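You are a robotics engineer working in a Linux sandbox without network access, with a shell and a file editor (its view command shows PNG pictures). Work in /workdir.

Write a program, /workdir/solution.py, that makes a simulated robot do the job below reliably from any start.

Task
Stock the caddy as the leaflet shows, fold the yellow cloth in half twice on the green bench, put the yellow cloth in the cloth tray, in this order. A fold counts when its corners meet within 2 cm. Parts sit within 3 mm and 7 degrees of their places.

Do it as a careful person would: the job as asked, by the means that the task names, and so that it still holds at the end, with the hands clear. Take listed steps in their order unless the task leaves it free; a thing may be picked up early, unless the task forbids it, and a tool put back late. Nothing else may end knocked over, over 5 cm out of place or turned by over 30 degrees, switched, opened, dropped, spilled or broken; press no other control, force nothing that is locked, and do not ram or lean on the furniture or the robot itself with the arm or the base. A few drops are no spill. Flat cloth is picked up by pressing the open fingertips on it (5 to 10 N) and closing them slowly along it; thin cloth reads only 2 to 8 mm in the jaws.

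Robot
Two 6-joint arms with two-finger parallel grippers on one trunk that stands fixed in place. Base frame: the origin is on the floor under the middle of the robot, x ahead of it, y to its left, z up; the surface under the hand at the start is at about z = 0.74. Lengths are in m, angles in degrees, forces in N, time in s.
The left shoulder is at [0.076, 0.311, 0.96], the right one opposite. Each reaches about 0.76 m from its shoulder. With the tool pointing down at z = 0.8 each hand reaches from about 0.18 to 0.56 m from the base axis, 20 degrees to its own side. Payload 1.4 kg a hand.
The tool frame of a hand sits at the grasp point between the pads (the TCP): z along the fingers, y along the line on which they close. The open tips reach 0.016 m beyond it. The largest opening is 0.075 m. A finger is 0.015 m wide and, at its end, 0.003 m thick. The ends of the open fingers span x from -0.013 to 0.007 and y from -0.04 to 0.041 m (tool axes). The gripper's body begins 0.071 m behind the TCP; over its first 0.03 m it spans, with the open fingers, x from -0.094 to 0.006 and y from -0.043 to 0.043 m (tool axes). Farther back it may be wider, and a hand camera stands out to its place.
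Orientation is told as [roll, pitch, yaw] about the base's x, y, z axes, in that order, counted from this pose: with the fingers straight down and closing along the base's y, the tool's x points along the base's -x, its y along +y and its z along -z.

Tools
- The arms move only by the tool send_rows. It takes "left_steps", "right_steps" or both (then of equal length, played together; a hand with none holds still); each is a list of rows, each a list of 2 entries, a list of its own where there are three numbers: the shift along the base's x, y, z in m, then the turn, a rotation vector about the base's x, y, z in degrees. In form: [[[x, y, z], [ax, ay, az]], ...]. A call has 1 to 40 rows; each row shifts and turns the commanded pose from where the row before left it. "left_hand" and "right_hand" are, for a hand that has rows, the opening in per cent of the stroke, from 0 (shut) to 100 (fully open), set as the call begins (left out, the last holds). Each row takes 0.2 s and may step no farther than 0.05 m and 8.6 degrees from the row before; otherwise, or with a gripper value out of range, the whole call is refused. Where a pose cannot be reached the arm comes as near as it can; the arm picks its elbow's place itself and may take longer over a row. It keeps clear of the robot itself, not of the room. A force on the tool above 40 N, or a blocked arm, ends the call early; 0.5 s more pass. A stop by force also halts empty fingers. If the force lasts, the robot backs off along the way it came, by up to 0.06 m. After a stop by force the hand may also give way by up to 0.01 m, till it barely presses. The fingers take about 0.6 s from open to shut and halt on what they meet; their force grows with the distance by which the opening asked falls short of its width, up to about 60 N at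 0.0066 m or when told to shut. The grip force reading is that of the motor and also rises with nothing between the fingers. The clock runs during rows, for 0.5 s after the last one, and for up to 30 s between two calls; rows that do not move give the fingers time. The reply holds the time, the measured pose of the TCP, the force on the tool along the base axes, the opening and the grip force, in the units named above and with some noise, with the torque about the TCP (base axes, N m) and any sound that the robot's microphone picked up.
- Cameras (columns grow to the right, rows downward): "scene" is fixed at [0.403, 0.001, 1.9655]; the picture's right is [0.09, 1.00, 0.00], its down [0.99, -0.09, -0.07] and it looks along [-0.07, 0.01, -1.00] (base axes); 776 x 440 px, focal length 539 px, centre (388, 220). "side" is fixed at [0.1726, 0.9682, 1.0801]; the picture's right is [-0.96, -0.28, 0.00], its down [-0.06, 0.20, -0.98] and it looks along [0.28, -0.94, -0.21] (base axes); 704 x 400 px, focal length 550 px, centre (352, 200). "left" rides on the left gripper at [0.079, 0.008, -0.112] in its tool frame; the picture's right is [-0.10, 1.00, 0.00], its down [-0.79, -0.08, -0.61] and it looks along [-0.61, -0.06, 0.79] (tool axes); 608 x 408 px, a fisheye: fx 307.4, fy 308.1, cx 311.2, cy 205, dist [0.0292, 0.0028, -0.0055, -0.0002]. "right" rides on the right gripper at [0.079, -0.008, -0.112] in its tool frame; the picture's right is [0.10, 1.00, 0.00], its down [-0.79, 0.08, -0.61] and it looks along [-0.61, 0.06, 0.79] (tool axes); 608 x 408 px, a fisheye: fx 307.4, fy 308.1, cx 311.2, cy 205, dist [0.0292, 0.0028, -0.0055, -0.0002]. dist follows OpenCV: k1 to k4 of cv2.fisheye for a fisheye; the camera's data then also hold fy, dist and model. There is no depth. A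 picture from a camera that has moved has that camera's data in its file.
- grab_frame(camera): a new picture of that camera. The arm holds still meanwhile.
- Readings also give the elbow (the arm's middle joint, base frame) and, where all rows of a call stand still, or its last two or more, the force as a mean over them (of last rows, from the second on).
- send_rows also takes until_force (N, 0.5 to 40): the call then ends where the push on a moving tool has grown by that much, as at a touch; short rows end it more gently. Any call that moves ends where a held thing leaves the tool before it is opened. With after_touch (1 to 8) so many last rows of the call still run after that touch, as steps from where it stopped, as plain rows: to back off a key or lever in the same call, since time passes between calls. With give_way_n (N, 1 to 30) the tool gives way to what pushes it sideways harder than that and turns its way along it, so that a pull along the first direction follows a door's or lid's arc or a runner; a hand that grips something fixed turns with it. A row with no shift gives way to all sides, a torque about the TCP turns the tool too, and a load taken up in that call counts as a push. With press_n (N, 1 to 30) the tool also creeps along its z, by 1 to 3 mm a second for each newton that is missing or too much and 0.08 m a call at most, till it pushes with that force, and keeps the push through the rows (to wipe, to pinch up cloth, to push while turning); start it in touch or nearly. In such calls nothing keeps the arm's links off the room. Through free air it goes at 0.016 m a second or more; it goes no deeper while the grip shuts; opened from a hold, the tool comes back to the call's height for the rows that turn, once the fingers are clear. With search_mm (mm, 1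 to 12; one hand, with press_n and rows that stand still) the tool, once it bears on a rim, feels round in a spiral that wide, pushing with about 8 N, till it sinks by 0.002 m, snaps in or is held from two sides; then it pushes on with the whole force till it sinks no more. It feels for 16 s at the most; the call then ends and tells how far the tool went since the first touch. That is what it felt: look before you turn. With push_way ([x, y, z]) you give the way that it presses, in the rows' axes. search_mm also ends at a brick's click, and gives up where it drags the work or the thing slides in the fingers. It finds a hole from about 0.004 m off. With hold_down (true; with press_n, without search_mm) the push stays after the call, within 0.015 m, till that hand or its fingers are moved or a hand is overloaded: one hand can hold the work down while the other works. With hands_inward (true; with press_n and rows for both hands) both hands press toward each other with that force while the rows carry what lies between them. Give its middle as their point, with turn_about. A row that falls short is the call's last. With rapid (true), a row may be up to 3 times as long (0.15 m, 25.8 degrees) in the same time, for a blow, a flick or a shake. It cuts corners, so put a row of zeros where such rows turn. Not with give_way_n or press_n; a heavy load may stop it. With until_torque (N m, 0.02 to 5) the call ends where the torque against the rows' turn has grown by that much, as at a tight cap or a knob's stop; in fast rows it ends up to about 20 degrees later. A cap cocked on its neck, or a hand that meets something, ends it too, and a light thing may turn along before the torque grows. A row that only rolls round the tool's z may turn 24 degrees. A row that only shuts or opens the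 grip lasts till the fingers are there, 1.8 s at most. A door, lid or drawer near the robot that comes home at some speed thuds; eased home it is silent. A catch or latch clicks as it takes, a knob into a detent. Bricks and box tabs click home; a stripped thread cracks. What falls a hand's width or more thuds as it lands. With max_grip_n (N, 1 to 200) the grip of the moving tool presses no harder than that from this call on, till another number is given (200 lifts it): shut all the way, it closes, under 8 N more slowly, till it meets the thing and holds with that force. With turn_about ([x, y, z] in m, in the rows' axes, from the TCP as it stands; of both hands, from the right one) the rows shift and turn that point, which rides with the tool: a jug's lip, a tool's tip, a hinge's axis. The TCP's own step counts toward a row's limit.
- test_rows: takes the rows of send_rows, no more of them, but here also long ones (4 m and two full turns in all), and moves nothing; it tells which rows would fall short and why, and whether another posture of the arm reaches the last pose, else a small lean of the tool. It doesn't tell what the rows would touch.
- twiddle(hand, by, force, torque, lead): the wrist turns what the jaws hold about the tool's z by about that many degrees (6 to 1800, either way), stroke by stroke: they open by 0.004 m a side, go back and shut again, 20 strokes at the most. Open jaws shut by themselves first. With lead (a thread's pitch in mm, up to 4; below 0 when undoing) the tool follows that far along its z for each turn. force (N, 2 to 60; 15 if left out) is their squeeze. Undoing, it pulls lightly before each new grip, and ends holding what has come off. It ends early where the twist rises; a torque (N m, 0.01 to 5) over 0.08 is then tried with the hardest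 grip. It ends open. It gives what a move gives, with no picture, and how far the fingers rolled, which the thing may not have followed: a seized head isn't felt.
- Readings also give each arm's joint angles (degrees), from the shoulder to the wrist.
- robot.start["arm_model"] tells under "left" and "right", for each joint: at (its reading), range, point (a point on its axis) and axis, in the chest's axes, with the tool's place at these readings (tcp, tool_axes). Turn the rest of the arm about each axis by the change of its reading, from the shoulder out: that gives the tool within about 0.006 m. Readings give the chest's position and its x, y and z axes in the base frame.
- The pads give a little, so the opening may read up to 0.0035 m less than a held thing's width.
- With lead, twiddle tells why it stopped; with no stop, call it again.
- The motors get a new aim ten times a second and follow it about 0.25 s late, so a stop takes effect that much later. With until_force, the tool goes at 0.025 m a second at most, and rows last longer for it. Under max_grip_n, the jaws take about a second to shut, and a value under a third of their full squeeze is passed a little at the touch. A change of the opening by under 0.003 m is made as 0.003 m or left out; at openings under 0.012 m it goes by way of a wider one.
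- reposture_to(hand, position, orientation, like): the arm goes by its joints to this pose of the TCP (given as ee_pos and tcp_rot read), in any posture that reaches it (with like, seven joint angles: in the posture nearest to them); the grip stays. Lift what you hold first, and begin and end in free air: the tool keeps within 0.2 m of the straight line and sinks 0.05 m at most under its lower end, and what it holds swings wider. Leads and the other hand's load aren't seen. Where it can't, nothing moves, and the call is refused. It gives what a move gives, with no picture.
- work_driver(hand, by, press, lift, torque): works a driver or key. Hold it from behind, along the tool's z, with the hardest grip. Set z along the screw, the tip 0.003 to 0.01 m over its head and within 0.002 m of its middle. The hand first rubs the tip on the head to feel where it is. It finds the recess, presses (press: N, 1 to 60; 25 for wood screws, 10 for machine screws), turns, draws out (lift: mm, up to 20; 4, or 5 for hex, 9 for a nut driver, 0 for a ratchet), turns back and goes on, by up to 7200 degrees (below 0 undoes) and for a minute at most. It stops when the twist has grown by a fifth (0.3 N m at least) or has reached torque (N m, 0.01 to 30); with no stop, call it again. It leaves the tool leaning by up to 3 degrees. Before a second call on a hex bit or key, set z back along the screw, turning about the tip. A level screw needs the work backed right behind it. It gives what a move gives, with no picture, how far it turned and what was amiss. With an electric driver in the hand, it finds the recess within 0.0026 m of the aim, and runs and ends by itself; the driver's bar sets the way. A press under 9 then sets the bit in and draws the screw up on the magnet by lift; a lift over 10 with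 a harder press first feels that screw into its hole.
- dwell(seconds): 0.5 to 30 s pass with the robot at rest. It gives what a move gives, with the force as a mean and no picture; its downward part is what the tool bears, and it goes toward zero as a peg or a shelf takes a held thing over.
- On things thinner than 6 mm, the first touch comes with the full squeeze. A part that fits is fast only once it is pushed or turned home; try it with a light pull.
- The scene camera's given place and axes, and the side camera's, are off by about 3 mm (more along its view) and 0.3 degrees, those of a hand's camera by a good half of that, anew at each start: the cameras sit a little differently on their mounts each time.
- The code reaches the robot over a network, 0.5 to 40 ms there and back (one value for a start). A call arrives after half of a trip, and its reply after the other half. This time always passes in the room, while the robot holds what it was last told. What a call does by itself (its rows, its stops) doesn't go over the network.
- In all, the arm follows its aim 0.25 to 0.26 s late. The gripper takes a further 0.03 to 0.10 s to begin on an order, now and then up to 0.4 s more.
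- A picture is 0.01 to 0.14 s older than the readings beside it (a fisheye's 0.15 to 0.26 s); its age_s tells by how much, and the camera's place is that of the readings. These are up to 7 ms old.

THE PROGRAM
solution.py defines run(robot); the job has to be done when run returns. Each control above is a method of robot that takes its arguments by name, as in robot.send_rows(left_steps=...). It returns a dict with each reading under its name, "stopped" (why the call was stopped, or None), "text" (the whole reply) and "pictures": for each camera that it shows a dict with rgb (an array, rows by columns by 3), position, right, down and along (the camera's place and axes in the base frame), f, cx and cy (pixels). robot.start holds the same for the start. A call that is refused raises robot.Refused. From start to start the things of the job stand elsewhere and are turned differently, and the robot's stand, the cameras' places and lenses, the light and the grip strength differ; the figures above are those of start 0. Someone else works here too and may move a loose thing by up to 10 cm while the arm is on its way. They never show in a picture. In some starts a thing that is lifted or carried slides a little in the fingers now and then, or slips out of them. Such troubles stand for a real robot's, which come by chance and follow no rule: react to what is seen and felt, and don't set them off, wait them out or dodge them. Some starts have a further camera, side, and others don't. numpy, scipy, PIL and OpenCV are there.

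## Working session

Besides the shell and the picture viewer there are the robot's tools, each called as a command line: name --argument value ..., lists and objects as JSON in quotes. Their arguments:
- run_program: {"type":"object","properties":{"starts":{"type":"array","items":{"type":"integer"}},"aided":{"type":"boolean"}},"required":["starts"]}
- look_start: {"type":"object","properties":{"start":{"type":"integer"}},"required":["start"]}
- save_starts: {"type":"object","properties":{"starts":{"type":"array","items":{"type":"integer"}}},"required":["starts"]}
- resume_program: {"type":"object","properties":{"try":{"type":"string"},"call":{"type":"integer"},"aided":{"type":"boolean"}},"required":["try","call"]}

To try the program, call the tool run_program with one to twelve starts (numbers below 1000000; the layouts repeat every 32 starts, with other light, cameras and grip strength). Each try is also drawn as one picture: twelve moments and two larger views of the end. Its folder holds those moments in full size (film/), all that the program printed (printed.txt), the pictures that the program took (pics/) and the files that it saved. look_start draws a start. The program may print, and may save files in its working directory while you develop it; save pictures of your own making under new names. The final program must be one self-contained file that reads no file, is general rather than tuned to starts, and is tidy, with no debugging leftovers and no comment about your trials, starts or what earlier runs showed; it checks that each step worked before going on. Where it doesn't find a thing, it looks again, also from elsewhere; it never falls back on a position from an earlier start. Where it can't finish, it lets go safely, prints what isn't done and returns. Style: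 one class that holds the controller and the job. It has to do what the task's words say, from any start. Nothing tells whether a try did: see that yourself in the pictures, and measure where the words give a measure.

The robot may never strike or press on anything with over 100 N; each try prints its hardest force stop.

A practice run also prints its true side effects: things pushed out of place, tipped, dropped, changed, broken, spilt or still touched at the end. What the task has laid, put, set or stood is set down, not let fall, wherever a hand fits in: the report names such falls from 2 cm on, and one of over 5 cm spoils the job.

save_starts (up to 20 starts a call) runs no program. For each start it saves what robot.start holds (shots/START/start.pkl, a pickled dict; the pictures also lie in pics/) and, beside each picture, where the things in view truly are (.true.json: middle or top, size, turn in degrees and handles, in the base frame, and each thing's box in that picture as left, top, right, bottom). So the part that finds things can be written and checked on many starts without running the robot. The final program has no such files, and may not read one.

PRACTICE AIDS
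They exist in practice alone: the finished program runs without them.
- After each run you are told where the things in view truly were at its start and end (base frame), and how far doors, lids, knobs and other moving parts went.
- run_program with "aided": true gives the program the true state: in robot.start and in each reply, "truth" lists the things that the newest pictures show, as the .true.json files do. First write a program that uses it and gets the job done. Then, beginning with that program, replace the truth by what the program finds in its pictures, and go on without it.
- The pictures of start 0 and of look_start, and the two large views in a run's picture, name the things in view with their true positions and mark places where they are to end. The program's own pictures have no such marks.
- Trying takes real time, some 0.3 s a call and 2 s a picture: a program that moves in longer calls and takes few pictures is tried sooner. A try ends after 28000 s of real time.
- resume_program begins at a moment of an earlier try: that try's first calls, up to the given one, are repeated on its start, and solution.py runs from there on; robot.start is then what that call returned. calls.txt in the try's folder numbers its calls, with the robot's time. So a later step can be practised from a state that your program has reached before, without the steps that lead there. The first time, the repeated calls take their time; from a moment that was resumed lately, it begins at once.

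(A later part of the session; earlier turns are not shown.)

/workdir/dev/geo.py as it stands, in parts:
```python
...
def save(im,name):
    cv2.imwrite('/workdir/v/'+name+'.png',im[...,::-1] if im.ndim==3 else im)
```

```bash
cd /workdir/src; cat e_cloth.py
```

```text
    # ---- seeing the cloth
    # Its corners are numbered anticlockwise, and edge k runs from corner k to the next. Edge 0 is the newest fold;
    # of the flat cloth, the edge on the right. The cloth's frame lies in its middle, with its x along edge 0.

    def corners(self, errors=None):
        return self.cloth + (self.errors if errors is None else errors)[self.slot["cloth"]].reshape(4, 3)

    def place_cloth(self, corners, doubt):
        """Starts afresh on corners that are about here."""
        slot, self.cloth = self.slot["cloth"], corners
        self.errors[slot] = self.doubt[slot] = self.doubt[:, slot] = 0
        self.doubt[slot, slot] = np.diag([doubt ** 2, doubt ** 2, 0] * 4)

    @staticmethod
    def edge_frame(corners, edge, corner):
        """A frame at one of an edge's corners, with its x pointing off the cloth."""
        return pose(corners[corner], rot_z(bearing(corners[(edge + 1) % 4] - corners[edge]) - np.pi / 2))

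    def cloth_frame(self, corners):
        """The cloth's frame, whose y is the line of the next fold, and half of its spans."""
        right, left = corners[:2].mean(0), corners[2:].mean(0)
        across = unit((left - right) * (1, 1, 0) if self.folds != 1 else np.cross(UP, corners[2] - corners[3]))
        half = np.array([norm(corners[2] - corners[3]), (left - right) @ across]) / 2
        return pose(np.r_[(left - half[1] * across)[:2], TABLE], rot_z(bearing(across) - np.pi / 2)), half

    def cloth_outline(self):
        """The points of the cloth's outline that are in clear view in the newest picture, and their normals."""
        mask_out(self.view, [apply(frame, lattice(*np.c_[-kind.half, kind.half], (0, kind.height))) for kind, frame in self.bodies("tray")])
        patch = cloth_patch(self.view)
        return np.zeros((2, 0, 3)) if patch is None else (patch.rim[patch.free], patch.normals[patch.free])

    def sight_cloth(self):
        """Learns from the cloth's outline near its corners in the newest picture. Gives the (corner, edge) pairs seen."""
        def offsets(errors, rays):
            eye = self.eye(camera, errors)
            rays = rays @ eye[:3, :3].T
            points = eye[:3, 3] + rays * (level - eye[2, 3]) / rays[..., 2:]
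            return apply(inv(self.edge_frame(self.corners(errors), edge, corner)), points)

        camera, seen, (points, normals) = self.view.camera, set(), self.cloth_outline()
        rays = apply(inv(self.view.pose), points)
        for span, corner, way in itertools.product(((0.045, 0.09), (0.006, 0.045)), range(4), (1, -1)):
            edge = (corner - (way < 0)) % 4
            frame, thickness = self.edge_frame(self.corners(), edge, corner), self.cloth[corner, 2] - self.ground
            beyond, _, above = apply(inv(frame), self.view.pose[:3, 3])
            level = self.ground + (thickness if beyond < 0 else 0.5 * MM)
            out, along, _ = offsets(self.errors, rays).T
            piece = np.flatnonzero((normals @ frame[:3, 0] > 0.85) & (way * along > span[0]) & (way * along < span[1]) & (abs(out) < 0.07))
            if len(piece) < 6:
                continue
            piece = piece[abs(out[piece] - np.sort(out[piece])[len(piece) // 2]) < 4 * MM]
            ray = rays[piece].mean(0)
            noise = 0.3 * thickness * (1 + abs(beyond) / above) + 0.04 * abs(along[piece].mean()) + 0.5 * norm(ray) / self.view.focal[0]
            if len(piece) >= 6 and self.learn(lambda errors: offsets(errors, ray)[0], noise, camera, "cloth"):
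                seen.add((corner, edge))
        self.say("SIGHT", camera, len(seen), *(self.corners()[:, :2] * 1000))
        return seen

    def survey_cloth(self):
        for _ in range(3):
            self.look_from_above()
            patch = cloth_patch(self.view)
            if patch is not None:
                options = [np.roll(corners_of(patch), k, 0) for k in range(4)]
                corners = min(options, key=lambda option: abs(wrap(bearing(option[1] - option[0]) - self.cloth_yaw)))
                self.place_cloth(corners + np.outer(self.ground - TABLE + MM * np.array(CORNER_HEIGHTS[self.folds]), UP), 0.02)
                self.sight_cloth()
                return self.corners()
        raise RuntimeError("the cloth is nowhere to be seen")

    # ---- planning the cloth's moves

    def bench_cost(self):
        """A function that tells how badly the cloth would lie on a rectangle, given by its frame and half its spans."""
        floor, things = room_map(self.overview, "bench", "yellow"), cKDTree(self.obstacles()[:, :2])

        def cost(frame, half):
            points = apply(frame, lattice(*np.linspace(-half, half, 11).T, [0]))
            room = min(floor(points).min() + 0.015, things.query(points[:, :2])[0].min())
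            return (max(0.02 - room, 0) / 0.008) ** 2

        return cost

    @staticmethod
    def between(start, end, share):
        return pose(start[:3, 3] + share * (end - start)[:3, 3], blend(start, end, share)[:3, :3])

    @staticmethod
    def fingertips(place, heading, tilt, roll=0.0):
        """The tool's pose with the tips of its leaning fingers at a place."""
        return pose(place, leaning(heading, tilt) @ rot_z(-roll)) @ pose(-TIP)

    @staticmethod
    def course_strain(hand, tools, obstacles, opening=0.04):
        """The mean strain of poses near the bench. To press there, an arm must be neither stretched nor close to the body."""
        strain = 0
        for tool in tools:
            spare = body_margin(hand, tool) - 0.012, inverse(hand, tool)[2] - JOINT_LOW[2]
            if min(spare) <= 0 or strain == np.inf:
                return np.inf
            strain += strain_of(hand, shifted(tool, 8 * MM * UP), opening, obstacles) + (0.01 / spare[0]) ** 2 + (14 * DEG / spare[1]) ** 2
        return strain / len(tools)

    def fold_grasp(self, hand, tilt, half_width):
        """A tool's pose in the fold's frame: at one end of the fold, leaning in along it, and closing across it."""
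        return self.fingertips((0, SIDE[hand] * (half_width - PINCHES[self.folds].inset[hand == "right"]), 0), -SIDE[hand] * np.pi / 2, tilt)

    @staticmethod
    def laying(end):
        """A fold's poses from hanging to lying at end, with the cloth trailing along its x.

        The hanging edge is first swept along the bench, which draws all layers taut.
        """
        heights = np.r_[HANGING, 0.147, 0.135, np.linspace(0.122, LYING, 7)]
        trails = np.interp(heights, (LYING, 0.122, 0.147), (0, 0.11, 0.19))
        return [end @ pose((trail, 0, height), rot_y(-45 * DEG * (1 - 2 * height))) for trail, height in zip(trails, heights)]

    def plan_fold(self, fold, half, cost, obstacles):
        """The easiest way to pinch the cloth along the fold and lay it down near by."""
        ends, best = [], Bag(strain=np.inf)
        for back, aside in itertools.product(np.arange(0, 0.19, 0.02), np.arange(-0.04, 0.05, 0.02)):
            end = fold @ pose((-back, aside, 0))
            lying = end @ pose((SHEET / 4, 0, 0))
            ends.append((cost(lying, np.array([SHEET / 4 + 0.01, half[1]])) + (norm(lying[:2, 3] - WORK_PLACE) / 0.08) ** 2, end))
        pinching = {hand: {tilt * DEG: k / 4 + self.course_strain(hand, [fold @ self.fold_grasp(hand, tilt * DEG, half[1])], obstacles)
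                           for k, tilt in enumerate(PINCHES[self.folds].tilts)} for hand in HANDS}
        least = sum(min(strains.values()) for strains in pinching.values())
        for strain, end in sorted(ends, key=lambda option: option[0])[:16]:
            if strain + least >= best.strain:
                break
            tilts, laying = {}, self.laying(end)
            for hand in HANDS:
                strains = {tilt: first + self.course_strain(hand, [frame @ self.fold_grasp(hand, tilt, half[1]) for frame in laying[::9]], obstacles, 0.02)
                           for tilt, first in pinching[hand].items() if first < np.inf}
                tilts[hand] = min(strains, key=strains.get)
                strain += strains[tilts[hand]]
            if strain < best.strain:
                best = Bag(strain=strain, tilts=tilts, end=end, laying=laying)
        best.strain += cost(fold, half)
        return best

    def plan_slide(self, start, half, cost, obstacles):
        """The best way to slide the cloth, under two pressing hands, to where it is easy to fold."""
        ends, best = [], Bag(strain=np.inf)
        for x, y, yaw in itertools.product(np.arange(-0.06, 0.07, 0.02), np.arange(-0.1, 0.11, 0.02), (-20, -10, 0, 10, 20)):
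            end = pose((*(WORK_PLACE + (x, y)), TABLE), rot_z(yaw * DEG))
            effort = norm(difference(start, end) / (0.2, 0.2, 1, 1, 1, 1.5)) ** 2 + 0.2 * cost(self.between(start, end, 0.6), half)
            ends.append((effort + cost(end, half) + (np.hypot(x, y) / 0.08) ** 2 + (yaw / 20) ** 2, effort, end))
        spots, spread = SMOOTHING if self.rumpled else SLIDING[self.folds]
        spots = np.array(spots) * (-1 if self.folds and start[1, 0] > 0.3 else 1, 1, 1)
        for _, strain, end in sorted(ends, key=lambda option: option[0])[:20]:
            strain += self.plan_fold(end, half, cost, obstacles).strain
            if strain >= best.strain:
                continue
            shares, options = np.linspace(0, 1, 9), {hand: [] for hand in HANDS}
            for hand, spot in zip(HANDS, spots):
                places = [apply(self.between(start, end, share), spot * (1 + spread * share)) for share in shares]
                headings = np.array([bearing(place - SHOULDER[hand]) for place in places])
                rolls = difference(start, end)[5] * shares - headings
                for tilt, offset in itertools.product((10, 20, 30, 38), (0, -35, 35)):
                    tools = [self.fingertips(place, heading, tilt * DEG, roll - rolls[[0, -1]].mean() + offset * DEG)
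                             for place, heading, roll in zip(places, headings, rolls)]
                    options[hand].append((self.course_strain(hand, tools[::4], obstacles, 0), tools))
                options[hand] = sorted(options[hand], key=lambda option: option[0])[:4]
            for (first, left), (second, right) in itertools.product(*options.values()):
                total = strain + 0.3 * (first + second)
                if total < best.strain:
                    total += (0.03 / max(min(map(hands_apart, left[::2], right[::2])) - 0.015, 1e-4)) ** 2
                if total < best.strain:
                    best = Bag(strain=total, tools={"left": left, "right": right}, opening=0, end=end)
        return best

    # ---- handling the cloth

    def rise(self, hands, height=0.06):
        self.move({hand: shifted(self.frame(hand), height * UP) for hand in hands}, pace=0.02)

    def carry(self, tools, **options):
        """Moves the hands together through lists of poses."""
        self.follow({hand: [inverse(hand, tool) for tool in tools[hand]] for hand in tools}, **options)

    def close_in(self, goals):
        """Brings the hands down near to their goals, a function of the cloth's place, which they refine by looking."""
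        def above(height):
            return {hand: shifted(tool, height * UP) for hand, tool in goals().items()}

        self.travel(above(0.1))
        for height in (0.05, 0.015):
            for hand in goals():
                self.look(hand)
                self.sight_cloth()
            self.move(above(height), pace=0.02)
        for hand in goals():
            self.look(hand)
            self.sight_cloth()

    def press(self, goals, push):
        """Lowers the fingertips onto the cloth, and only then bears down on it."""
        self.carry({hand: [shifted(tool, 4 * MM * UP), tool, tool] for hand, tool in goals.items()}, pace=0.008, push=push, settle=2)

    def slide_cloth(self, slide):
        push = dict.fromkeys(slide.tools, -6 * UP)
        self.grip(dict.fromkeys(slide.tools, slide.opening))
        for hand, tools in slide.tools.items():
            self.travel({hand: shifted(tools[0], 0.04 * UP)})
        self.press({hand: tools[0] for hand, tools in slide.tools.items()}, push)
        self.carry({hand: tools[1:] for hand, tools in slide.tools.items()}, pace=0.012, push=push, pushing=True)
        self.rise(slide.tools)

    def set_tips(self, heights, **options):
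        """Takes the fingertips straight up or down to these heights above the bench."""
        self.move({hand: shifted(self.frame(hand), (TABLE + height - apply(self.frame(hand), TIP)[2]) * UP)
                   for hand, height in zip(HANDS, heights)}, settle=2, **options)

    def draw_up(self, goals):
        """Presses both hands on the cloth, pulls it taut, draws it up between the fingers and eases off. Gives their poses."""
        pinch = PINCHES[self.folds]
        self.grip(dict.fromkeys(HANDS, pinch.opening))
        self.close_in(goals)
        tools, down = goals(), dict.fromkeys(HANDS, -pinch.push * UP)
        self.press(tools, down)
        frame, half = self.cloth_frame(self.corners())
        slack = 0 if self.folds else max(SHEET / 2 - half[1], 0)
        tools = {hand: shifted(tools[hand], SIDE[hand] * slack * frame[:3, 1]) for hand in HANDS}
        self.move(tools, push={hand: down[hand] + SIDE[hand] * 3.5 * frame[:3, 1] for hand in HANDS}, pace=0.006)
        self.cl("touch")
        for hand in HANDS:
            self.learn(lambda errors: apply(self.frame(hand, errors), TIP)[2] - TABLE - (1.1 + 1.5 * self.folds) * MM, MM, hand)
        self.grip(dict(zip(HANDS, pinch.drawn)), force=GENTLE_GRIP, rows=12, fumbling=True)
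        self.cl("tent")
        self.set_tips(pinch.eased, fumbling=True)
        self.cl("eased")
        return tools

    def raise_ridge(self, tools):
        """Pinches the doubled cloth at its closed edge, lifts both layers into a ridge, and sets the left hand astride that.

        Pinched flat at the open edge, only the top layer would follow the fingers.
        """
        self.grip({"left": RIDGE.opening, "right": 0}, force=GENTLE_GRIP, rows=5, fumbling=True)
        self.grip({"right": 0}, fumbling=True)
        self.cl("seed")
        astride = shifted(tools["left"], self.cloth_frame(self.corners())[0][:3, :3] @ RIDGE.clamp)
        for height in RIDGE.heights:
            self.move({"left": astride, "right": shifted(tools["right"], height * UP)}, pace=0.012, fumbling=True)
        self.cl("arch", "left")

    def pinch(self, goals):
        """Pinches the cloth with both hands, and lets it go again if the jaws do not read all its layers."""
        tools, (least, most) = self.draw_up(goals), PINCHES[self.folds].gaps
        if self.folds:
            self.raise_ridge(tools)
        self.grip(dict.fromkeys(["left"] if self.folds else HANDS, 0), force=GENTLE_GRIP, rows=5, fumbling=True)
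        self.cl("soft")
        gaps = [self.arms[hand].gap for hand in HANDS]
        self.grip(dict.fromkeys(HANDS, 0), fumbling=True)
        self.say("PINCH", *["%s soft %.1f firm %.1f %s" % (hand, gap * 1000, self.arms[hand].gap * 1000, self.arms[hand].force) for hand, gap in zip(HANDS, gaps)])
        self.cl("pinched", *HANDS)
        held = max(gaps) < most and min(self.arms[hand].gap for hand in HANDS) > least and not self.redo()
        if not held and self.bad_pinches < 4:
            self.bad_pinches += 1
            self.unpinch(tools)
            raise RuntimeError("the fingers did not get all layers of the cloth")

    def unpinch(self, tools):
        """Undoes a pinch: the fingers press where they did before, and spread the cloth out as they open."""
        pinch, self.rumpled = PINCHES[self.folds], self.folds > 0
        self.move({hand: shifted(tool, 8 * MM * UP) for hand, tool in tools.items()}, pace=0.012, fumbling=True)
        self.grip(dict(zip(HANDS, pinch.drawn)), rows=3, fumbling=True)
        self.press(tools, dict.fromkeys(HANDS, -pinch.push / 2 * UP))
        self.grip(dict.fromkeys(HANDS, pinch.spread), rows=4)
        self.rise(HANDS, 0.05)
        self.cl("undone", "left")

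    def make_room(self):
        """Slides the cloth to where both hands can fold it, smoothing it if it is rumpled, and gives the plan for the fold."""
        for attempt in range(4):
            (frame, half), cost, obstacles = self.cloth_frame(self.survey_cloth()), self.bench_cost(), self.obstacles()
            self.cl("survey")
            plan = self.plan_fold(frame, half, cost, obstacles)
            self.say("HERE %.1f" % plan.strain, frame[:2, 3] * 1000, round(bearing(frame[:, 0]) / DEG), half * 2000)
            if plan.strain < (6 if self.folds else 14) + 2 * attempt and not self.rumpled or attempt == 3:
                break
            slide = self.plan_slide(frame, half, cost, obstacles)
            if slide.strain >= (np.inf if self.rumpled else plan.strain - 2):
                break
            self.say("SLIDE %.1f" % slide.strain, slide.end[:2, 3] * 1000, round(bearing(slide.end[:, 0]) / DEG))
            self.rumpled = False
            self.slide_cloth(slide)
            self.cloth_yaw = bearing(slide.end[:, 0])
        if plan.strain == np.inf:
            raise RuntimeError("there is no room to fold the cloth")
        self.say("PLAN %.1f" % plan.strain, plan.end[:2, 3] * 1000, [round(t / DEG) for t in plan.tilts.values()])
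        return plan

    def fold(self):
        """Pinches the cloth at both ends of its midline, lifts it till both halves hang, and lays it down sideways."""
        def goals():
            frame, half = self.cloth_frame(self.corners())
            return {hand: frame @ self.fold_grasp(hand, tilt, half[1]) for hand, tilt in plan.tilts.items()}

        def hold(hand, frame, stretch):
            if hand == "left" and self.folds:
                frame, stretch = frame @ pose(-RIDGE.deeper * UP), stretch + RIDGE.clamp[1]
                frame[2, 3] = max(frame[2, 3], TABLE + LYING)
            return frame @ self.fold_grasp(hand, plan.tilts[hand], width + stretch)

        def take(frames, stretch=PINCHES[self.folds].stretch, **options):
            self.carry({hand: [hold(hand, frame, stretch) for frame in frames] for hand in HANDS}, **options)

        plan = self.make_room()
        self.pinch(goals)
        fold, half = self.cloth_frame(self.corners())
        width, path = half[1] if self.folds else SHEET / 2, plan.laying
        first, top = shifted(fold, (0.015 + self.folds * RIDGE.heights[-1]) * UP), shifted(fold, HANGING * UP)
        take([first], pace=0.008)
        take([blend(first, top, share) for share in np.linspace(0.25, 1, 4)], pace=0.025)
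        take([blend(top, path[0], share) for share in np.linspace(0.125, 1, 8)], pace=0.025, settle=3)
        self.cl("lifted", *HANDS)
        take(path, pace=0.015)
        take(path[-1:], 0, pace=0.01)
        self.cl("laid", *HANDS)
        self.grip(dict.fromkeys(HANDS, 0.025), rows=3)
        self.move({hand: self.frame(hand) @ pose(-0.04 * UP) for hand in HANDS}, pace=0.015)
        self.rise(HANDS, 0.05)
        self.folds, self.cloth_yaw = self.folds + 1, bearing(plan.end[:, 0]) - np.pi / 2

    def spans(self):
        """Surveys the cloth and gives its two spans, the longer one first."""
        return np.sort(2 * self.cloth_frame(self.survey_cloth())[1])[::-1]

    def fold_cloth(self):
        self.survey_cloth()
        places = [self.corners().mean(0)] + [self.frame(name)[:3, 3] for name in self.things if name == "tray"]
        for place, side in itertools.product(places[::-1], (-0.25, 0.25)):
            self.peer("right", place, side)
            self.sight_cloth()
        for _ in range(8):
            self.attempt(self.fold)
            spans = self.spans()
            self.say("SPANS", spans * 1000)
            self.folds = int((spans < 0.75 * SHEET).sum())
            if self.folds == 2:
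                break
        if spans[0] > SHEET / 2 + 0.03:
            raise RuntimeError("its corners do not meet")

    # ---- towing the cloth into the tray

    def tow_hold(self):
        """A frame at the corner where both folds meet, with its x along the cloth's diagonal."""
        corners = self.corners() * (1, 1, 0) + TABLE * UP
        return pose(corners[1], rot_z(bearing(unit(corners[0] - corners[1]) + unit(corners[2] - corners[1]))))

    @staticmethod
    def run_up(askew):
        """How far from the tray's middle the cloth's must be, this far off its diagonal, to leave room for a finger."""
        return TOW.arm + 0.032 + TRAY.half[0] / np.cos(np.pi / 4 - abs(askew))

    @staticmethod
    def scooping(opening, depth):
        """The place of the fingertips in a fold's frame, with one of them this far in on top of the cloth."""
        return pose((depth, 0, 0.006), rot_y(-SCOOP_ROLL)) @ pose((-opening / 2, 0, 0))

    def plan_towing(self, middle, obstacles):
        """The easiest way to take the fold at the back of the frame middle, and to tow the cloth straight into the tray."""
        tray, best = self.frame("tray"), Bag(strain=np.inf)
        hold, way = middle @ pose((-TOW.arm, 0, 0)), (tray - middle)[:3, 3] * (1, 1, 0)
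        skew, askew = wrap(bearing(-way) - bearing(middle[:, 0])), wrap(bearing(way) - bearing(tray[:, 0]) + np.pi / 4, np.pi / 2)
        if norm(way) < self.run_up(askew) - 0.012 or abs(skew) > 12 * DEG:
            return best
        start = apply(hold, (TOW.depth, 0, 0))
        end = middle[:3, 3] + way + (TOW.arm - TOW.depth + TOW.past) * unit(way) + TOW.left * np.cross(UP, unit(way))
        length = norm(end - start)
        gone = np.r_[0.005, 0.015, np.linspace(0.03, length - 0.03, 8), length - 0.012, length]
        heights = np.interp(gone, (0, 0.03, length - 0.03, length - 0.012, length), (0.01, TOW.height, TOW.height, 0.03, 0.014))
        for heading, tilt in itertools.product((np.pi / 2, -np.pi / 2), (0, 12, 24, 36)):
            grasp = pose(-9 * MM * np.cos(tilt * DEG) * heading_vector(heading)) @ self.fingertips((0, 0, 0), heading, tilt * DEG)
            first = self.course_strain("right", [hold @ self.scooping(0.04, TOW.depth) @ grasp], obstacles)
            for k, roll in enumerate((30 * DEG, 15 * DEG)):
                strain = first + (tilt / 35) ** 2 + k
                if strain < best.strain:
                    tools = [pose(start + far * unit(end - start) + height * UP, hold[:3, :3] @ rot_z(skew * min(far / 0.06, 1))
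                                  @ rot_y(-np.interp(far, (0, 0.03), (SCOOP_ROLL, roll)))) @ grasp for far, height in zip(gone, heights)]
                    strain += self.course_strain("right", tools[::-3], obstacles, 0.02)
                if strain < best.strain:
                    best = Bag(strain=strain, grasp=grasp, tools=tools, yaw=bearing(-way))
                    self.say_info = (round(skew / DEG), round(askew / DEG), round(norm(way) * 1000), round(heading), tilt, round(roll / DEG))
        best.strain += (skew / (4 * DEG)) ** 2 + (askew / (16 * DEG)) ** 2
        return best

    def plan_launch(self, start, cost, obstacles):
        """The best way to slide the folded cloth, under the open right hand, to where it can be towed from."""
        tray, half, best = self.frame("tray"), np.full(2, SHEET / 4), Bag(strain=np.inf)
        for quarter, askew in itertools.product(range(4), (0, -10, 10, -20, 20, -28, 28)):
            end = pose(np.r_[tray[:2, 3], TABLE], rot_z(bearing(tray[:, 0]) + (90 * quarter + askew + 45) * DEG))
            end = end @ pose((self.run_up(askew * DEG), 0, 0))
            frames = [self.between(start, end, share) for share in np.linspace(0, 1, 9)]
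            strain = norm(difference(start, end) / (0.2, 0.2, 1, 1, 1, 1.5)) ** 2 + (askew / 16) ** 2
            costs = [cost(frame @ pose(rotation=rot_z(np.pi / 4)), half) for frame in frames[2::2]]
            strain += max(costs[:-1]) / 2 + costs[-1]
            if strain < best.strain:
                strain += self.plan_towing(end, obstacles).strain - (askew / 16) ** 2
            for heading, tilt in itertools.product(range(0, 360, 30), (5, 16, 27, 38)):
                if strain < best.strain:
                    tools = [frame @ self.fingertips(6 * MM * UP, heading * DEG, tilt * DEG) for frame in frames]
                    total = strain + 0.3 * self.course_strain("right", tools[::-2], obstacles, GATHER_OPENING) + (tilt / 40) ** 2
                    if total < best.strain:
                        best = Bag(strain=total, tools={"right": tools}, opening=GATHER_OPENING, end=end)
        return best

    def line_up(self):
        """Slides the folded cloth to where it can be towed into the tray, and gives the plan for that."""
        for attempt in range(4):
            self.survey_cloth()
            self.cl("LAUNCH" if attempt else "FOLD2")
            middle, obstacles = self.tow_hold() @ pose((TOW.arm, 0, 0)), self.obstacles()
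            plan = self.plan_towing(middle, obstacles)
            self.say("HERE %.1f" % plan.strain, middle[:2, 3] * 1000, round(bearing(middle[:, 0]) / DEG))
            if plan.strain < 6 + 2 * attempt or attempt == 3:
                break
            slide = self.plan_launch(middle, self.bench_cost(), obstacles)
            if slide.strain >= plan.strain - 1:
                break
            self.say("SLIDE %.1f" % slide.strain, slide.end[:2, 3] * 1000, round(bearing(slide.end[:, 0]) / DEG))
            self.slide_cloth(slide)
            self.cloth_yaw += bearing(slide.end[:, 0]) - bearing(middle[:, 0])
        if plan.strain == np.inf:
            raise RuntimeError("there is no way to the tray")
        self.say("PLAN3 %.1f" % plan.strain, self.say_info)
        return plan

    def scoop(self, grasp):
        """Grips the first fold: one finger stays on top of the cloth while the other slides in against the fold."""
        for depth in TOW.depth + np.array([0, 0.007, 0.014]):
            openings = np.linspace(depth + 0.016, 0.012, 5)
            self.grip({"right": openings[0]})
            self.close_in(lambda: {"right": self.tow_hold() @ self.scooping(openings[0], depth) @ grasp})
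            tools = [self.tow_hold() @ self.scooping(opening, depth) @ grasp for opening in openings]
            self.press({"right": tools[0]}, {"right": -4 * UP})
            self.cl("touch", "right")
            push = {"right": 4 * (0.5 * self.tow_hold()[:3, 0] - UP)}
            for tool, opening in zip(tools[1:], openings[1:]):
                self.carry({"right": [tool]}, push=push, pushing=True, fumbling=True, max_grip_n=15, right_hand=100 * opening / STROKE)
            self.grip({"right": 0}, force=15, rows=4, fumbling=True)
            self.grip({"right": 0}, fumbling=True)
            self.say("PINCH %.1f" % (self.arms["right"].gap * 1000))
            self.cl("pinched", "right")
            if self.arms["right"].gap > 1.2 * MM:
                return
            self.grip({"right": 0.03})
            self.rise(["right"], 0.04)
        raise RuntimeError("the fingers do not get hold of the folded cloth")

    def tow(self):
        """Tows the folded cloth straight over the tray's rim, which keeps its layers together."""
        plan, tray = self.line_up(), self.frame("tray")
        self.scoop(plan.grasp)
        if "tray" not in self.look("scene") and self.find("tray", 0.14) and norm((self.frame("tray") - tray)[:2, 3]) > 0.015:
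            raise RuntimeError("the tray has been moved")
        self.carry({"right": plan.tools}, pace=0.012)
        self.grip({"right": 0.03}, rows=3)
        self.cl("open")
        self.move({"right": self.frame("right") @ pose(-0.04 * UP)}, pace=0.015)
        self.rise(["right"], 0.05)
        self.ground, self.cloth_yaw = TABLE + 4 * MM, plan.yaw

    def stow_cloth(self):
        if self.folds < 2:
            raise RuntimeError("it is not folded")
        if "tray" not in self.things:
            self.search_for("tray")
        for _ in range(3):
            self.attempt(self.tow)
            inside = abs(apply(inv(self.frame("tray")), self.survey_cloth())[:, :2]) - TRAY.half
            self.cl("TRAY")
            self.say("INSIDE", inside.max() * 1000)
            if inside.mean(0).max() < 0:
                break
        if inside.max() > 0.015:
            raise RuntimeError("it is not wholly inside")
```

```bash
cd /workdir/dev; python - <<'E'
s=open('tab9.py').read()
s=s.replace("""r"'heights': ([\\d.]+)\"""","""r"'heights': \\(([\\d.]+)\"""")
open('tab9.py','w').write(s)
E
grep -n heights tab9.py; OMP_NUM_THREADS=1 python tab9.py 055; ls ../runs/055_start1063/pics | head -40
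```

```text
16:    tr=re.search(r"'heights': \(([\d.]+)",g('TRIAL')[0]) if g('TRIAL') else None
55:1058 h45 L 299 298 v  3  2 s  9 14 (  0 -1) a 17 22 ( -1 -1) s 30 39 ( -4 -1) u 22 14 ( -5 -1) tip 11 42 g 5.6 4.3 2.5
55:1058 h57 L 294 293 v  2  1 s  8 10 (  0  0) a 23 22 (  0  0) s 18 40 (  0  0) tip 11 32 g 6.1 4.5 2.9 z [22 19 19 26] F  6, 1  9, 0  6, 2 =9
55:1059 h45 L 298 299 v  2  2 s  9 14 (  1 -1) a 17 21 (  0  0) s 33 39 ( -5  1) u 24 11 (  1  1) tip 13 44 g 5.2 4.1 2.9
55:1059 h57 L 296 297 v  1  2 s 10 17 (  0 -0) a 20 28 (  1 -0) s 19 41 (  1  2) tip 12 32 g 5.0 4.1 2.8 z [25 19 17 28] F  9,-2 13,-6  6,-2 =15
55:1085 h57 L 299 300 v -1  1 s  5 16 (  0 -1) a 12 24 ( -0  0) s 20 39 (  0  0) u  2 15 (  1  0) tip 15 33 g 5.0 4.0 3.6
55:1085 h45 L 297 296 v  0  2 s 11 17 ( -7 -2) a 19 26 ( -7 -2) s 37 42 (-17 -2) tip 15 42 g 4.6 3.8 3.2 z [39 24 34 41] F 25, 6 20,18 16,20 =26
55:1090 h45 L 297 298 v  1  3 s  4 16 (  1 -0) a 11 23 (  0 -0) s 39 40 (-14 -1) u 19  8 (-11 -1) tip 13 39 g 4.8 3.8 2.8
55:1090 h57 L 296 296 v  3  1 s  7 14 ( -1  0) a 16 22 ( -1 -1) s 19 37 ( -1  1) tip 14 31 g 4.8 3.6 5.6 z [20 14 14 24] F 11,-1 13,-1  7, 3 =14
55:1091 h45 L 297 297 v  1  1 s  7 15 ( -1 -0) a 10 19 (  0 -0) s 21 42 ( -2 -0) u  5 15 ( -2 -0) tip 13 37 g 4.3 3.7 5.0
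55:1091 h57 L 298 298 v  2  0 s  6 16 (  0 -1) a 16 25 (  1  0) s 20 38 (  0  0) u  2 18 (  0  1) tip 14 33 g 5.3 4.0 2.2
55:1091 h57 L 297 297 v  1  0 s  0 19 ( -3 -4) a  7 30 ( -4 -6) s 23 32 (-11 -8) tip 13 31 g 3.4 3.4 3.4 z [17  3  4 26] F 17,-1 19,-6  1, 3 =20
55:1095 h57 L 299 298 v  3  2 s 13 -5 ( -1 -0) a 26 11 ( -1 -1) s 35 24 ( -2  1) u 31  4 ( -1  6) tip 12 31 g 9.1 4.7 2.3
55:1095 h45 L 296 294 v  1 -0 s  8 16 (  0 -2) a 20 27 (  0 -2) s 30 41 ( -1 -1) tip 12 43 g 5.9 4.4 2.7 z [32 27 27 32] F 11,-2 14,-0 13, 3 =14
55:1117 h57 L 299 300 v  3  2 s  2 14 ( -2  1) a  8 27 ( -3  1) s 19 35 ( -2  1) u -6 14 ( -3  2) tip 19 33 g 5.1 3.9 2.9
55:1117 h45 L 295 294 v  1  2 s  6  9 (  1 -1) a 14 21 ( -0 -2) s 28 38 ( -7 -1) tip 14 44 g 5.3 4.0 2.9 z [31 18 23 37] F 14,-5 16,-9  3,-1 =18
55:1122 h45 L 300 298 v  2  3 s -2 17 ( -1  0) a  1 24 ( -1 -1) s 14 35 ( -5 -7) u -0 12 (  0 -1) tip 13 43 g 6.6 3.3 3.0
55:1122 h57 L 297 295 v  0 -1 s  8 17 ( -1  0) a 15 28 ( -1  0) s 23 36 ( -4  1) tip 13 35 g 4.3 3.6 2.6 z [25 20 18 28] F  9,-4 14,-9  6,-2 =17
55:1123 h45 L 299 299 v  1  2 s  9 13 (  0  0) a 10 16 ( -0 -1) s 21 40 ( -2 -1) u  9  9 ( -2 -1) tip 10 42 g 4.5 3.6 5.5
55:1123 h57 L 297 296 v  2  1 s 11 19 ( -1 -1) a 19 27 (  0  0) s 19 38 (  0  1) tip 12 34 g 5.5 4.1 2.7 z [23 19 17 30] F  8,-1 12,-8  5,-2 =15
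55:1127 h57 L 299 299 v  2  1 s  8 15 (  1  0) a 18 26 (  1 -1) s 23 36 ( -1  0) u  9 17 (  0  0) tip 15 35 g 4.7 3.7 4.0
55:1127 h45 L 296 294 v  3  2 s  9 16 (  0 -1) a 15 29 (  0 -1) s 36 56 ( -2  2) tip 10 42 g 4.7 4.0 3.1 z [41 37 37 44] F 11, 2 12, 2  9, 4 =12
55:1149 h57 L 297 298 v  2  2 s  8 14 ( -1 -1) a 21 27 ( -1 -1) s 19 41 ( -1  1) u -3 15 ( -1  0) tip 14 32 g 4.9 3.9 3.1
55:1149 h45 L 292 292 v  2  2 s  9 11 (  0 -1) a 11 18 (  0  0) s 28 38 ( -5  0) tip 12 42 g 5.5 4.6 2.9 z [35 28 29 36] F 13,-1 14,-4 10,-3 =15
000_left.json
000_left.png
000_right.json
000_right.png
000_scene.json
000_scene.png
000_side.json
000_side.png
005_scene.json
005_scene.png
008_left.json
008_left.png
010_left.json
010_left.png
012_left.json
012_left.png
015_left.json
015_left.png
017_scene.json
017_scene.png
020_right.json
020_right.png
022_right.json
022_right.png
025_scene.json
025_scene.png
037_scene.json
037_scene.png
049_scene.json
049_scene.png
051_scene.json
051_scene.png
053_scene.json
053_scene.png
057_scene.json
057_scene.png
059_scene.json
059_scene.png
061_scene.json
061_scene.png
```

```bash
cd /workdir/src; cat b_vision.py
```

```text
# ---------------------------------------------------------------- pictures

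# A tone is (log red/green, log blue/green, log brightness), each less that of the bench. A colour is
# a streak in the first two, from its pale end to its deep one, with a width and a range of brightness.
COLOURS = {
    "bench": ((0, 0), (0, 0), 0.07, -0.8, 0.35), "grey": ((0.2, 0.11), (0.25, 0.21), 0.07, -1.5, 1.3),
    "white": ((0.2, 0.11), (0.23, 0.2), 0.1, 0.2, 1.5), "label": ((0.19, 0.07), (0.13, 0.31), 0.09, -0.8, 0.4),
    "black": ((0.07, 0.04), (0.25, 0.11), 0.17, -3, -0.65), "murky": ((0.02, -0.04), (0.42, -0.19), 0.12, -1.9, -0.6),
    "brown": ((0.35, -0.04), (0.74, -0.34), 0.13, -2, -0.45), "yellow": ((0.32, -0.42), (0.34, -0.9), 0.17, -1, 0.7),
    "orange": ((0.7, -0.28), (0.9, -1.0), 0.14, -0.9, 0.6), "red": ((0.72, -0.02), (1.27, -0.16), 0.15, -1.8, 0.1),
    "purple": ((0.16, 0.3), (0.54, 0.81), 0.11, -1.6, -0.3), "blue": ((-0.06, 0.45), (-0.38, 0.91), 0.17, -1.5, 0.4),
    "green": ((-0.22, -0.14), (-0.58, -0.39), 0.11, -1.2, 0.3),
}


def likeness(tones, colour, shade=0.0):
    """How well tones match a colour, from 0 to 1. shade is how much darker it may be than in the open."""
    pale, deep, width, darkest, brightest = COLOURS[colour]
    red, blue, light = tones[..., 0] - pale[0], tones[..., 1] - pale[1], tones[..., 2]
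    dr, db = deep[0] - pale[0], deep[1] - pale[1]
    depth = np.clip((red * dr + blue * db) / (dr ** 2 + db ** 2 + 1e-9), 0, 1)
    aside = np.maximum(np.hypot(red - depth * dr, blue - depth * db) - width, 0)
    return np.exp(-((aside / 0.04) ** 2 + ((light - np.clip(light, darkest - shade, brightest)) / 0.15) ** 2) / 2)


def camera_pose(picture):
    return pose(picture["position"], Rotation.from_matrix(
        np.array([picture["right"], picture["down"], picture["along"]]).T).as_matrix())


def view_of(picture, usual_tone):
    """A picture made ready for measuring. usual_tone stands in where little of the bench shows."""
    rgb = picture["rgb"].astype(np.float32)
    logs = np.log(cv2.GaussianBlur(rgb, (0, 0), 0.8) + 8)
    tones = np.dstack([logs[..., 0] - logs[..., 1], logs[..., 2] - logs[..., 1], logs.mean(2)])
    bench = (tones[..., 0] < -0.1) & (tones[..., 0] > -0.42) & (tones[..., 1] < 0.02) & (tones[..., 2] > 3.5)
    tone = np.median(tones[bench], 0) if bench.sum() > 4000 else usual_tone
    tones -= tone
    weight, light = (cv2.blur(cv2.blur(layer.astype(np.float32), (61, 61)), (61, 61))
                     for layer in (bench, bench * tones[..., 2]))
    tones[..., 2] -= light / (weight + 0.01)
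    return Bag(image=cv2.GaussianBlur(np.log(rgb + 20), (0, 0), 0.6), tones=tones, tone=tone,
               clear=np.ones(bench.shape, np.uint8), pose=camera_pose(picture), shade=0.0,
               focal=np.array([picture["f"], picture.get("fy", picture["f"])]),
               centre=np.array([picture["cx"], picture["cy"]]),
               fisheye=np.array(picture["dist"]) if picture.get("model") == "fisheye" else None)


def pixels(view, points):
    """Where points, given in the camera's axes, show in its picture."""
    if view.fisheye is None:
        return points[..., :2] / np.maximum(points[..., 2:], 1e-3) * view.focal + view.centre
    aside = np.maximum(np.hypot(points[..., 0], points[..., 1]), 1e-9)
    angle = np.minimum(np.arctan2(aside, points[..., 2]), 1.5)
    bent = angle * np.polyval([*view.fisheye[::-1], 1], angle ** 2)
    return points[..., :2] * (bent / aside)[..., None] * view.focal + view.centre


def project(view, points):
    return pixels(view, apply(inv(view.pose), points))


def sample(image, spots):
    """The image's values at pixel positions of any shape; zero outside it."""
    flat = spots.reshape(-1, 2).astype(np.float32)
    padded = np.resize(flat, (len(flat) // 1024 + 1, 1024, 2)) if len(flat) else np.zeros((1, 1024, 2), np.float32)
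    values = cv2.remap(image, padded, None, cv2.INTER_LINEAR).reshape(-1, *image.shape[2:])
    return values[:len(flat)].reshape(spots.shape[:-1] + image.shape[2:])


def mask_out(view, hulls):
    """Marks the picture's rim and what lies behind convex pieces, given by their corners, as not clear."""
    for corners in hulls:
        points = corners[:, None] + np.linspace(0, 1, 7)[:, None, None, None] * (corners - corners[:, None])
        points = apply(inv(view.pose), points.reshape(-1, 3))
        points = points[unit(points)[:, 2] > 0.3]
        if len(points):
            cv2.fillConvexPoly(view.clear, cv2.convexHull(pixels(view, points).astype(np.int32)), 0)
    if view.fisheye is not None:
        view.clear &= cv2.circle(np.zeros_like(view.clear), tuple(int(c) for c in view.centre), 340, 1, -1)
    view.clear = cv2.erode(view.clear, np.ones((9, 9), np.uint8), borderValue=0)


def colour_support(view, kind, points, normals, shifts=0, seen=True):
    """How well the colours agree with a kind whose skin lies at points, which may hold many placings."""
    spots = project(view, points) + shifts
    weights = np.maximum((unit(view.pose[:3, 3] - points) * normals).sum(-1) - 0.15, 0) * seen
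    total = weights.sum(-1) + 1e-6
    weights = weights * sample(view.clear, spots)
    tones = sample(view.tones, spots)
    matches, shares = [], []
    for colour, band in kind.bands:
        area = weights[..., band].sum(-1)
        matches.append((weights[..., band] * likeness(tones[..., band, :], colour, view.shade)).sum(-1) / (area + 1e-6))
        shares.append(np.minimum(area / total, 0.15) + 1e-6)
    logs = (np.log(np.array(matches) + 0.1) * shares).sum(0) / np.sum(shares, 0)
    return (np.exp(logs) - 0.1) * np.minimum(weights.sum(-1) / total / 0.3, 1)


def contrast(kind, change):
    """The size of a change in the log image, counting colour more than brightness."""
    light = change.mean(-1, keepdims=True)
    return np.sqrt(light[..., 0] ** 2 * (not kind.outline) + 3 * ((change - light) ** 2).sum(-1))


def firmness(slope):
    return slope ** 2 / (slope ** 2 + 0.04 ** 2)


def visible_edges(view, kind, frame, others):
    """The visible edge points in the kind's frame, their pixels, their normals there, and the share in view."""
    eye = view.pose[:3, 3]
    step = 4 * norm(eye - apply(frame, kind.middle)) / view.focal[0]
    points, directions = edges(kind.outline or kind.shape, apply(inv(frame), eye), max(step, kind.reach / 25))
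    own = ~hidden(apply(frame, points), eye, [(kind, frame)])
    points, directions = points[own], directions[own]
    spots = project(view, apply(frame, points))
    along = unit(project(view, apply(frame, points + 1e-4 * directions)) - spots)
    keep = sample(view.clear, spots) > 0
    keep[keep] = ~hidden(apply(frame, points[keep]), eye, others)
    return points[keep], spots[keep], along[keep, ::-1] * (-1, 1), keep.sum() / max(len(keep), 1)


def nearest_edges(offsets, slopes, expected, spread):
    """On each profile across an edge, the firm step nearest to where it is expected, and its weight."""
    peaks = (slopes[:, 1:-1] >= slopes[:, :-2]) & (slopes[:, 1:-1] > slopes[:, 2:])
    merit = peaks * firmness(slopes[:, 1:-1]) * np.exp(-0.5 * ((offsets[1:-1] - expected[:, None]) / spread) ** 2)
    row, best = np.arange(len(slopes)), merit.argmax(1)
    before, top, after = (slopes[row, best + k] for k in range(3))
    fine = np.clip(0.25 * (before - after) / np.minimum(before - 2 * top + after, -1e-9), -0.25, 0.25)
    return offsets[best + 1] + fine, merit[row, best]


def best_shift(view, kind, frame, spots, normals, radius):
    """The shift in the picture, within a radius, at which a kind's edges and colours agree best."""
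    span = np.arange(-radius, radius + 0.1, max(1.0, radius / 24))
    shifts = lattice(span, span)
    shifts = shifts[norm(shifts, axis=1) <= radius, None]
    few = slice(None, None, len(spots) // 150 + 1)
    at, across = spots[few] + shifts, normals[few]
    support = firmness(contrast(kind, sample(view.image, at + across) - sample(view.image, at - across)) / 2)
    merit = (support * sample(view.clear, at)).mean(1) * (1 - 0.2 * (norm(shifts[:, 0], axis=1) / radius) ** 2)
    likely = np.argsort(-merit)[:150]
    colours = colour_support(view, kind, apply(frame, kind.points), kind.normals @ frame[:3, :3].T, shifts[likely])
    return shifts[likely[np.argmax(merit[likely] * (0.3 + colours))], 0]


def register(view, kind, frame, covariance, others):
    """Fits a kind's edges to the picture, starting from a pose with the covariance of its twist.

    Gives None if too little of it would show; else the twist found, its covariance, the share
    of the thing that is in view, and how well its edges and colours agree with the picture.
    """
    twist, information, offsets = np.zeros(6), inv(covariance), np.arange(-7, 7.1, 0.5)
    for stage, spread in enumerate((None, 2.5, 1.6, 1.0)):
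        placed = frame @ nudge(twist)
        points, spots, normals, share = visible_edges(view, kind, placed, others)
        if len(points) < (10 if share > 0.15 else 30):
            return None
        moved = [project(view, apply(frame @ nudge(twist + step), points)) for step in 1e-5 * np.eye(6)]
        jacobian = np.stack([((there - spots) * normals).sum(1) / 1e-5 for there in moved], 1)
        if stage == 0:
            radius = 3.5 * np.sqrt(np.percentile(((jacobian @ covariance) * jacobian).sum(1), 80))
            if radius > 3:
                shift = best_shift(view, kind, placed, spots, normals, min(radius, 60))
                weighted = jacobian.T / len(points)
                twist = np.linalg.solve(information + weighted @ jacobian, weighted @ (normals @ shift))
            continue
        line = spots[:, None] + np.arange(-7.5, 7.6, 0.5)[:, None] * normals[:, None]
        beside = normals[:, None, ::-1] * (-1, 1)
        profile = sum(sample(view.image, line + k * beside) for k in (-1.5, 0, 1.5)) / 3
        slopes, start = contrast(kind, profile[:, 2:] - profile[:, :-2]), twist
        for _ in range(3):
            found, weights = nearest_edges(offsets, slopes, jacobian @ (twist - start), spread)
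            weighted = jacobian.T * weights
            posterior = inv(information + weighted @ jacobian)
            twist = posterior @ weighted @ (found + jacobian @ start)
    placed = frame @ nudge(twist)
    points = apply(placed, kind.points)
    colours = colour_support(view, kind, points, kind.normals @ placed[:3, :3].T,
                             seen=~hidden(points, view.pose[:3, 3], others))
    return Bag(twist=twist, covariance=posterior, pose=placed, share=share, edges=weights.mean(),
               quality=weights.mean() * np.sqrt(max(colours, 0)), surprise=np.sqrt(twist @ information @ twist))


def convincing(fit, least=0.33):
    return fit is not None and fit.edges > 0.42 and fit.quality > least


def resting(kind, lying):
    """A kind's poses on the bench about the vertical through its middle: upright, or on its side."""
    if not lying:
        yaws = [0] if kind.round else np.arange(0, 90 if kind is TRAY else 180, 7.5) * DEG
        return [pose(TABLE * UP, rot_z(yaw)) for yaw in yaws]
    return [pose((TABLE + kind.half[0]) * UP, rot_z(yaw) @ rot_y(np.pi / 2)) @ pose(-kind.middle[2] * UP)
            for yaw in np.arange(0, 360, 12) * DEG]


def resting_doubt(frame, shift, yaw, tipping=0.2 * DEG):
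    """The covariance of the twist of a thing that rests on the bench, but only roughly at this pose."""
    axes = np.kron(np.eye(2), frame[:3, :3])
    return axes.T @ np.diag(np.square([shift, shift, 0.08 * tipping, tipping, tipping, yaw])) @ axes


def on_bench(view, points):
    """The share of the clear ones among points, along their last axis but one, that show bench or cloth."""
    spots = project(view, points)
    clear, tones = sample(view.clear, spots), sample(view.tones, spots)
    return (clear * np.maximum(likeness(tones, "bench"), likeness(tones, "yellow"))).sum(-1) / (clear.sum(-1) + 1)


def detect(view, kind, places, others, lying=False):
    """The best convincing fit of a kind that rests on the bench near any of the places, or None."""
    large = kind in (CADDY, TRAY)
    offsets = np.c_[places, np.zeros(len(places))]
    radius = kind.reach if lying else norm(kind.half) if not kind.round else kind.half[0]
    ring = np.array([heading_vector(angle) for angle in np.arange(0, 360, 18) * DEG])
    surround = np.minimum(on_bench(view, offsets[:, None] + (radius + 10 * MM) * ring + TABLE * UP) / 0.55, 1)
    core = offsets[:, None] + 0.6 * kind.half.min() * ring[::4] + TABLE * UP
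    core = core + UP * (kind.half[0] if lying else kind.middle[2] * np.linspace(0.5, 1.8, 5)[:, None])
    promising = (surround > 0.5) & (on_bench(view, core) < (0.3 if large else 0.7))
    offsets, surround = offsets[promising], surround[promising]
    few = np.random.default_rng(0).permutation(len(kind.points))[:50 if large else 140]
    sketch = Bag(bands=[(colour, band[few]) for colour, band in kind.bands])
    frames, merits, fits = resting(kind, lying), [], []
    for frame in frames:
        merits.append(surround * colour_support(view, sketch, apply(frame, kind.points[few]) + offsets[:, None],
                                                kind.normals[few] @ frame[:3, :3].T))
        if not lying and not kind.round:
            margin = apply(frame, loop(kind.shape[0], 16 * MM, 0, kind.reach / 3)[0])
            merits[-1] *= 0.5 + 0.5 * on_bench(view, margin + offsets[:, None])
    merits = np.array(merits)
    for _ in range(6):
        if merits.size == 0 or merits.max() < 0.2:
            break
        which, where = np.unravel_index(merits.argmax(), merits.shape)
        merits[:, norm(offsets - offsets[where], axis=1) < 0.3 * kind.reach] = 0
        for spin in (0, 180) if kind is CADDY else (0,) if kind.round else (0, -15, 15, -30, 30):
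            frame = pose(offsets[where], rot_z(spin * DEG)) @ frames[which]
            yaw = 0.01 * DEG if kind.round and not lying else 6 * DEG
            fit = register(view, kind, frame, resting_doubt(frame, 4 * MM, yaw), others)
            if convincing(fit, 0.47) and fit.share > 0.4 and not overlaps(kind, fit.pose, others):
                fits.append(fit)
    return max(fits, key=lambda fit: fit.quality, default=None)


def overlaps(kind, frame, others):
    middle = apply(frame, kind.middle)
    return any((abs(apply(inv(there), middle)[:2]) < other.half + 0.4 * kind.half.min()).all()
               and abs(apply(inv(there), middle)[2]) < other.height + 0.04 for other, there in others)


def table_map(view, layer, height=TABLE, cell=CELL):
    """A layer of the picture laid out on a level plane, and the place of each of its cells."""
    xs, ys = np.arange(0.1, 1.1, cell), np.arange(-0.85, 0.85, cell)
    places = lattice(xs, ys, [height]).reshape(len(xs), len(ys), 3)
    return sample(layer.astype(np.float32), project(view, places)), places


def room_map(view, *colours):
    """A function that tells how far places lie within the part of the bench that shows these colours; outside, below 0."""
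    layer, places = table_map(view, np.max([likeness(view.tones, colour) for colour in colours], 0) * view.clear)
    inside = cv2.medianBlur((layer > 0.15).astype(np.uint8), 5)
    depth = CELL * (cv2.distanceTransform(inside, cv2.DIST_L2, 5) - cv2.distanceTransform(1 - inside, cv2.DIST_L2, 5))
    return lambda points: sample(depth, (points[..., 1::-1] - places[0, 0, 1::-1]) / CELL)


def largest_patch(mask):
    count, labels, stats, _ = cv2.connectedComponentsWithStats(mask.astype(np.uint8))
    return labels == 1 + stats[1:, cv2.CC_STAT_AREA].argmax() if count > 1 else np.zeros(mask.shape, bool)


def find_leaflet(view, others):
    """The four corners of the leaflet that leans back behind the work, foot first, or None."""
    paper, places = table_map(view, likeness(view.tones, "white") * view.clear)
    bench = largest_patch(table_map(view, likeness(view.tones, "bench"))[0] > 0.5).astype(np.uint8)
    cv2.fillConvexPoly(bench, cv2.convexHull(cv2.findNonZero(bench)), 1)
    paper = (paper > 0.3) & (places[..., 0] > 0.56) & (bench > 0)
    for kind, frame in others:
        paper &= (abs(apply(inv(frame), places)[..., :2]) > kind.half + 0.012).any(-1)
    paper = largest_patch(cv2.morphologyEx(paper.astype(np.uint8), cv2.MORPH_CLOSE, np.ones((5, 5), np.uint8)))
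    if paper.sum() < 300:
        return None
    hull = cv2.approxPolyDP(cv2.convexHull(places[paper][:, :2].astype(np.float32)), 0.008, True)[:, 0]
    sides = [(a, b) for a, b in zip(hull, np.roll(hull, -1, 0)) if a[1] - b[1] > max(1.7 * abs(a[0] - b[0]), 0.12)]
    if not sides:
        return None
    foot = np.c_[np.array(min(sides, key=lambda side: side[0][0] + side[1][0])), [TABLE] * 2]
    return np.r_[foot, foot + 0.125 * np.cross(UP, unit(foot[1] - foot[0])) + 0.265 * UP]


def cloth_patch(view):
    """The yellow cloth on the bench: its area, the points of its outline with their normals, and which are in clear view."""
    cell = CELL / 2
    yellow, places = table_map(view, likeness(view.tones, "yellow", view.shade), TABLE + MM, cell)
    clear = table_map(view, view.clear, TABLE + MM, cell)[0] > 0.99
    patch = cv2.morphologyEx(((yellow > 0.5) & clear).astype(np.uint8), cv2.MORPH_CLOSE, np.ones((3, 3), np.uint8))
    contours = cv2.findContours(patch, cv2.RETR_EXTERNAL, cv2.CHAIN_APPROX_NONE)[0]
    areas = np.array([cv2.contourArea(contour) * cell ** 2 for contour in contours])
    if areas.max(initial=0) < 0.001:
        return None
    kept = np.flatnonzero(areas > (0.5 if view.fisheye is None else 0.05) * areas.max())
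    columns, rows = np.concatenate([contours[k][:, 0] for k in kept]).T
    free = cv2.erode(clear.astype(np.uint8), np.ones((5, 5), np.uint8))[rows, columns] > 0
    slopes = np.gradient(cv2.GaussianBlur(patch.astype(np.float32), (0, 0), 2))
    normals = -unit(np.c_[slopes[0][rows, columns], slopes[1][rows, columns], np.zeros(len(rows))])
    return Bag(area=areas[kept].sum(), rim=places[rows, columns] + cell / 2 * normals, normals=normals, free=free)


def corners_of(patch):
    """The corners of the box round a patch of cloth, anticlockwise from the near right one."""
    box = np.c_[cv2.boxPoints(cv2.minAreaRect(patch.rim[:, :2].astype(np.float32))), [TABLE] * 4]
    return box[np.argsort([wrap(bearing(corner - box.mean(0))) for corner in box])]
```

```bash
cd /workdir/runs/055_start1063/pics; python -c "
from PIL import Image
ims=[Image.open(f) for f in ['017_scene.png','025_scene.png','037_scene.png','049_scene.png']]
W=Image.new('RGB',(1300,738))
for i,m in enumerate(ims): W.paste(m.resize((650,369)),((i%2)*650,(i//2)*369))
W.save('/workdir/v/a.png')"
```

```text
(no output)
```

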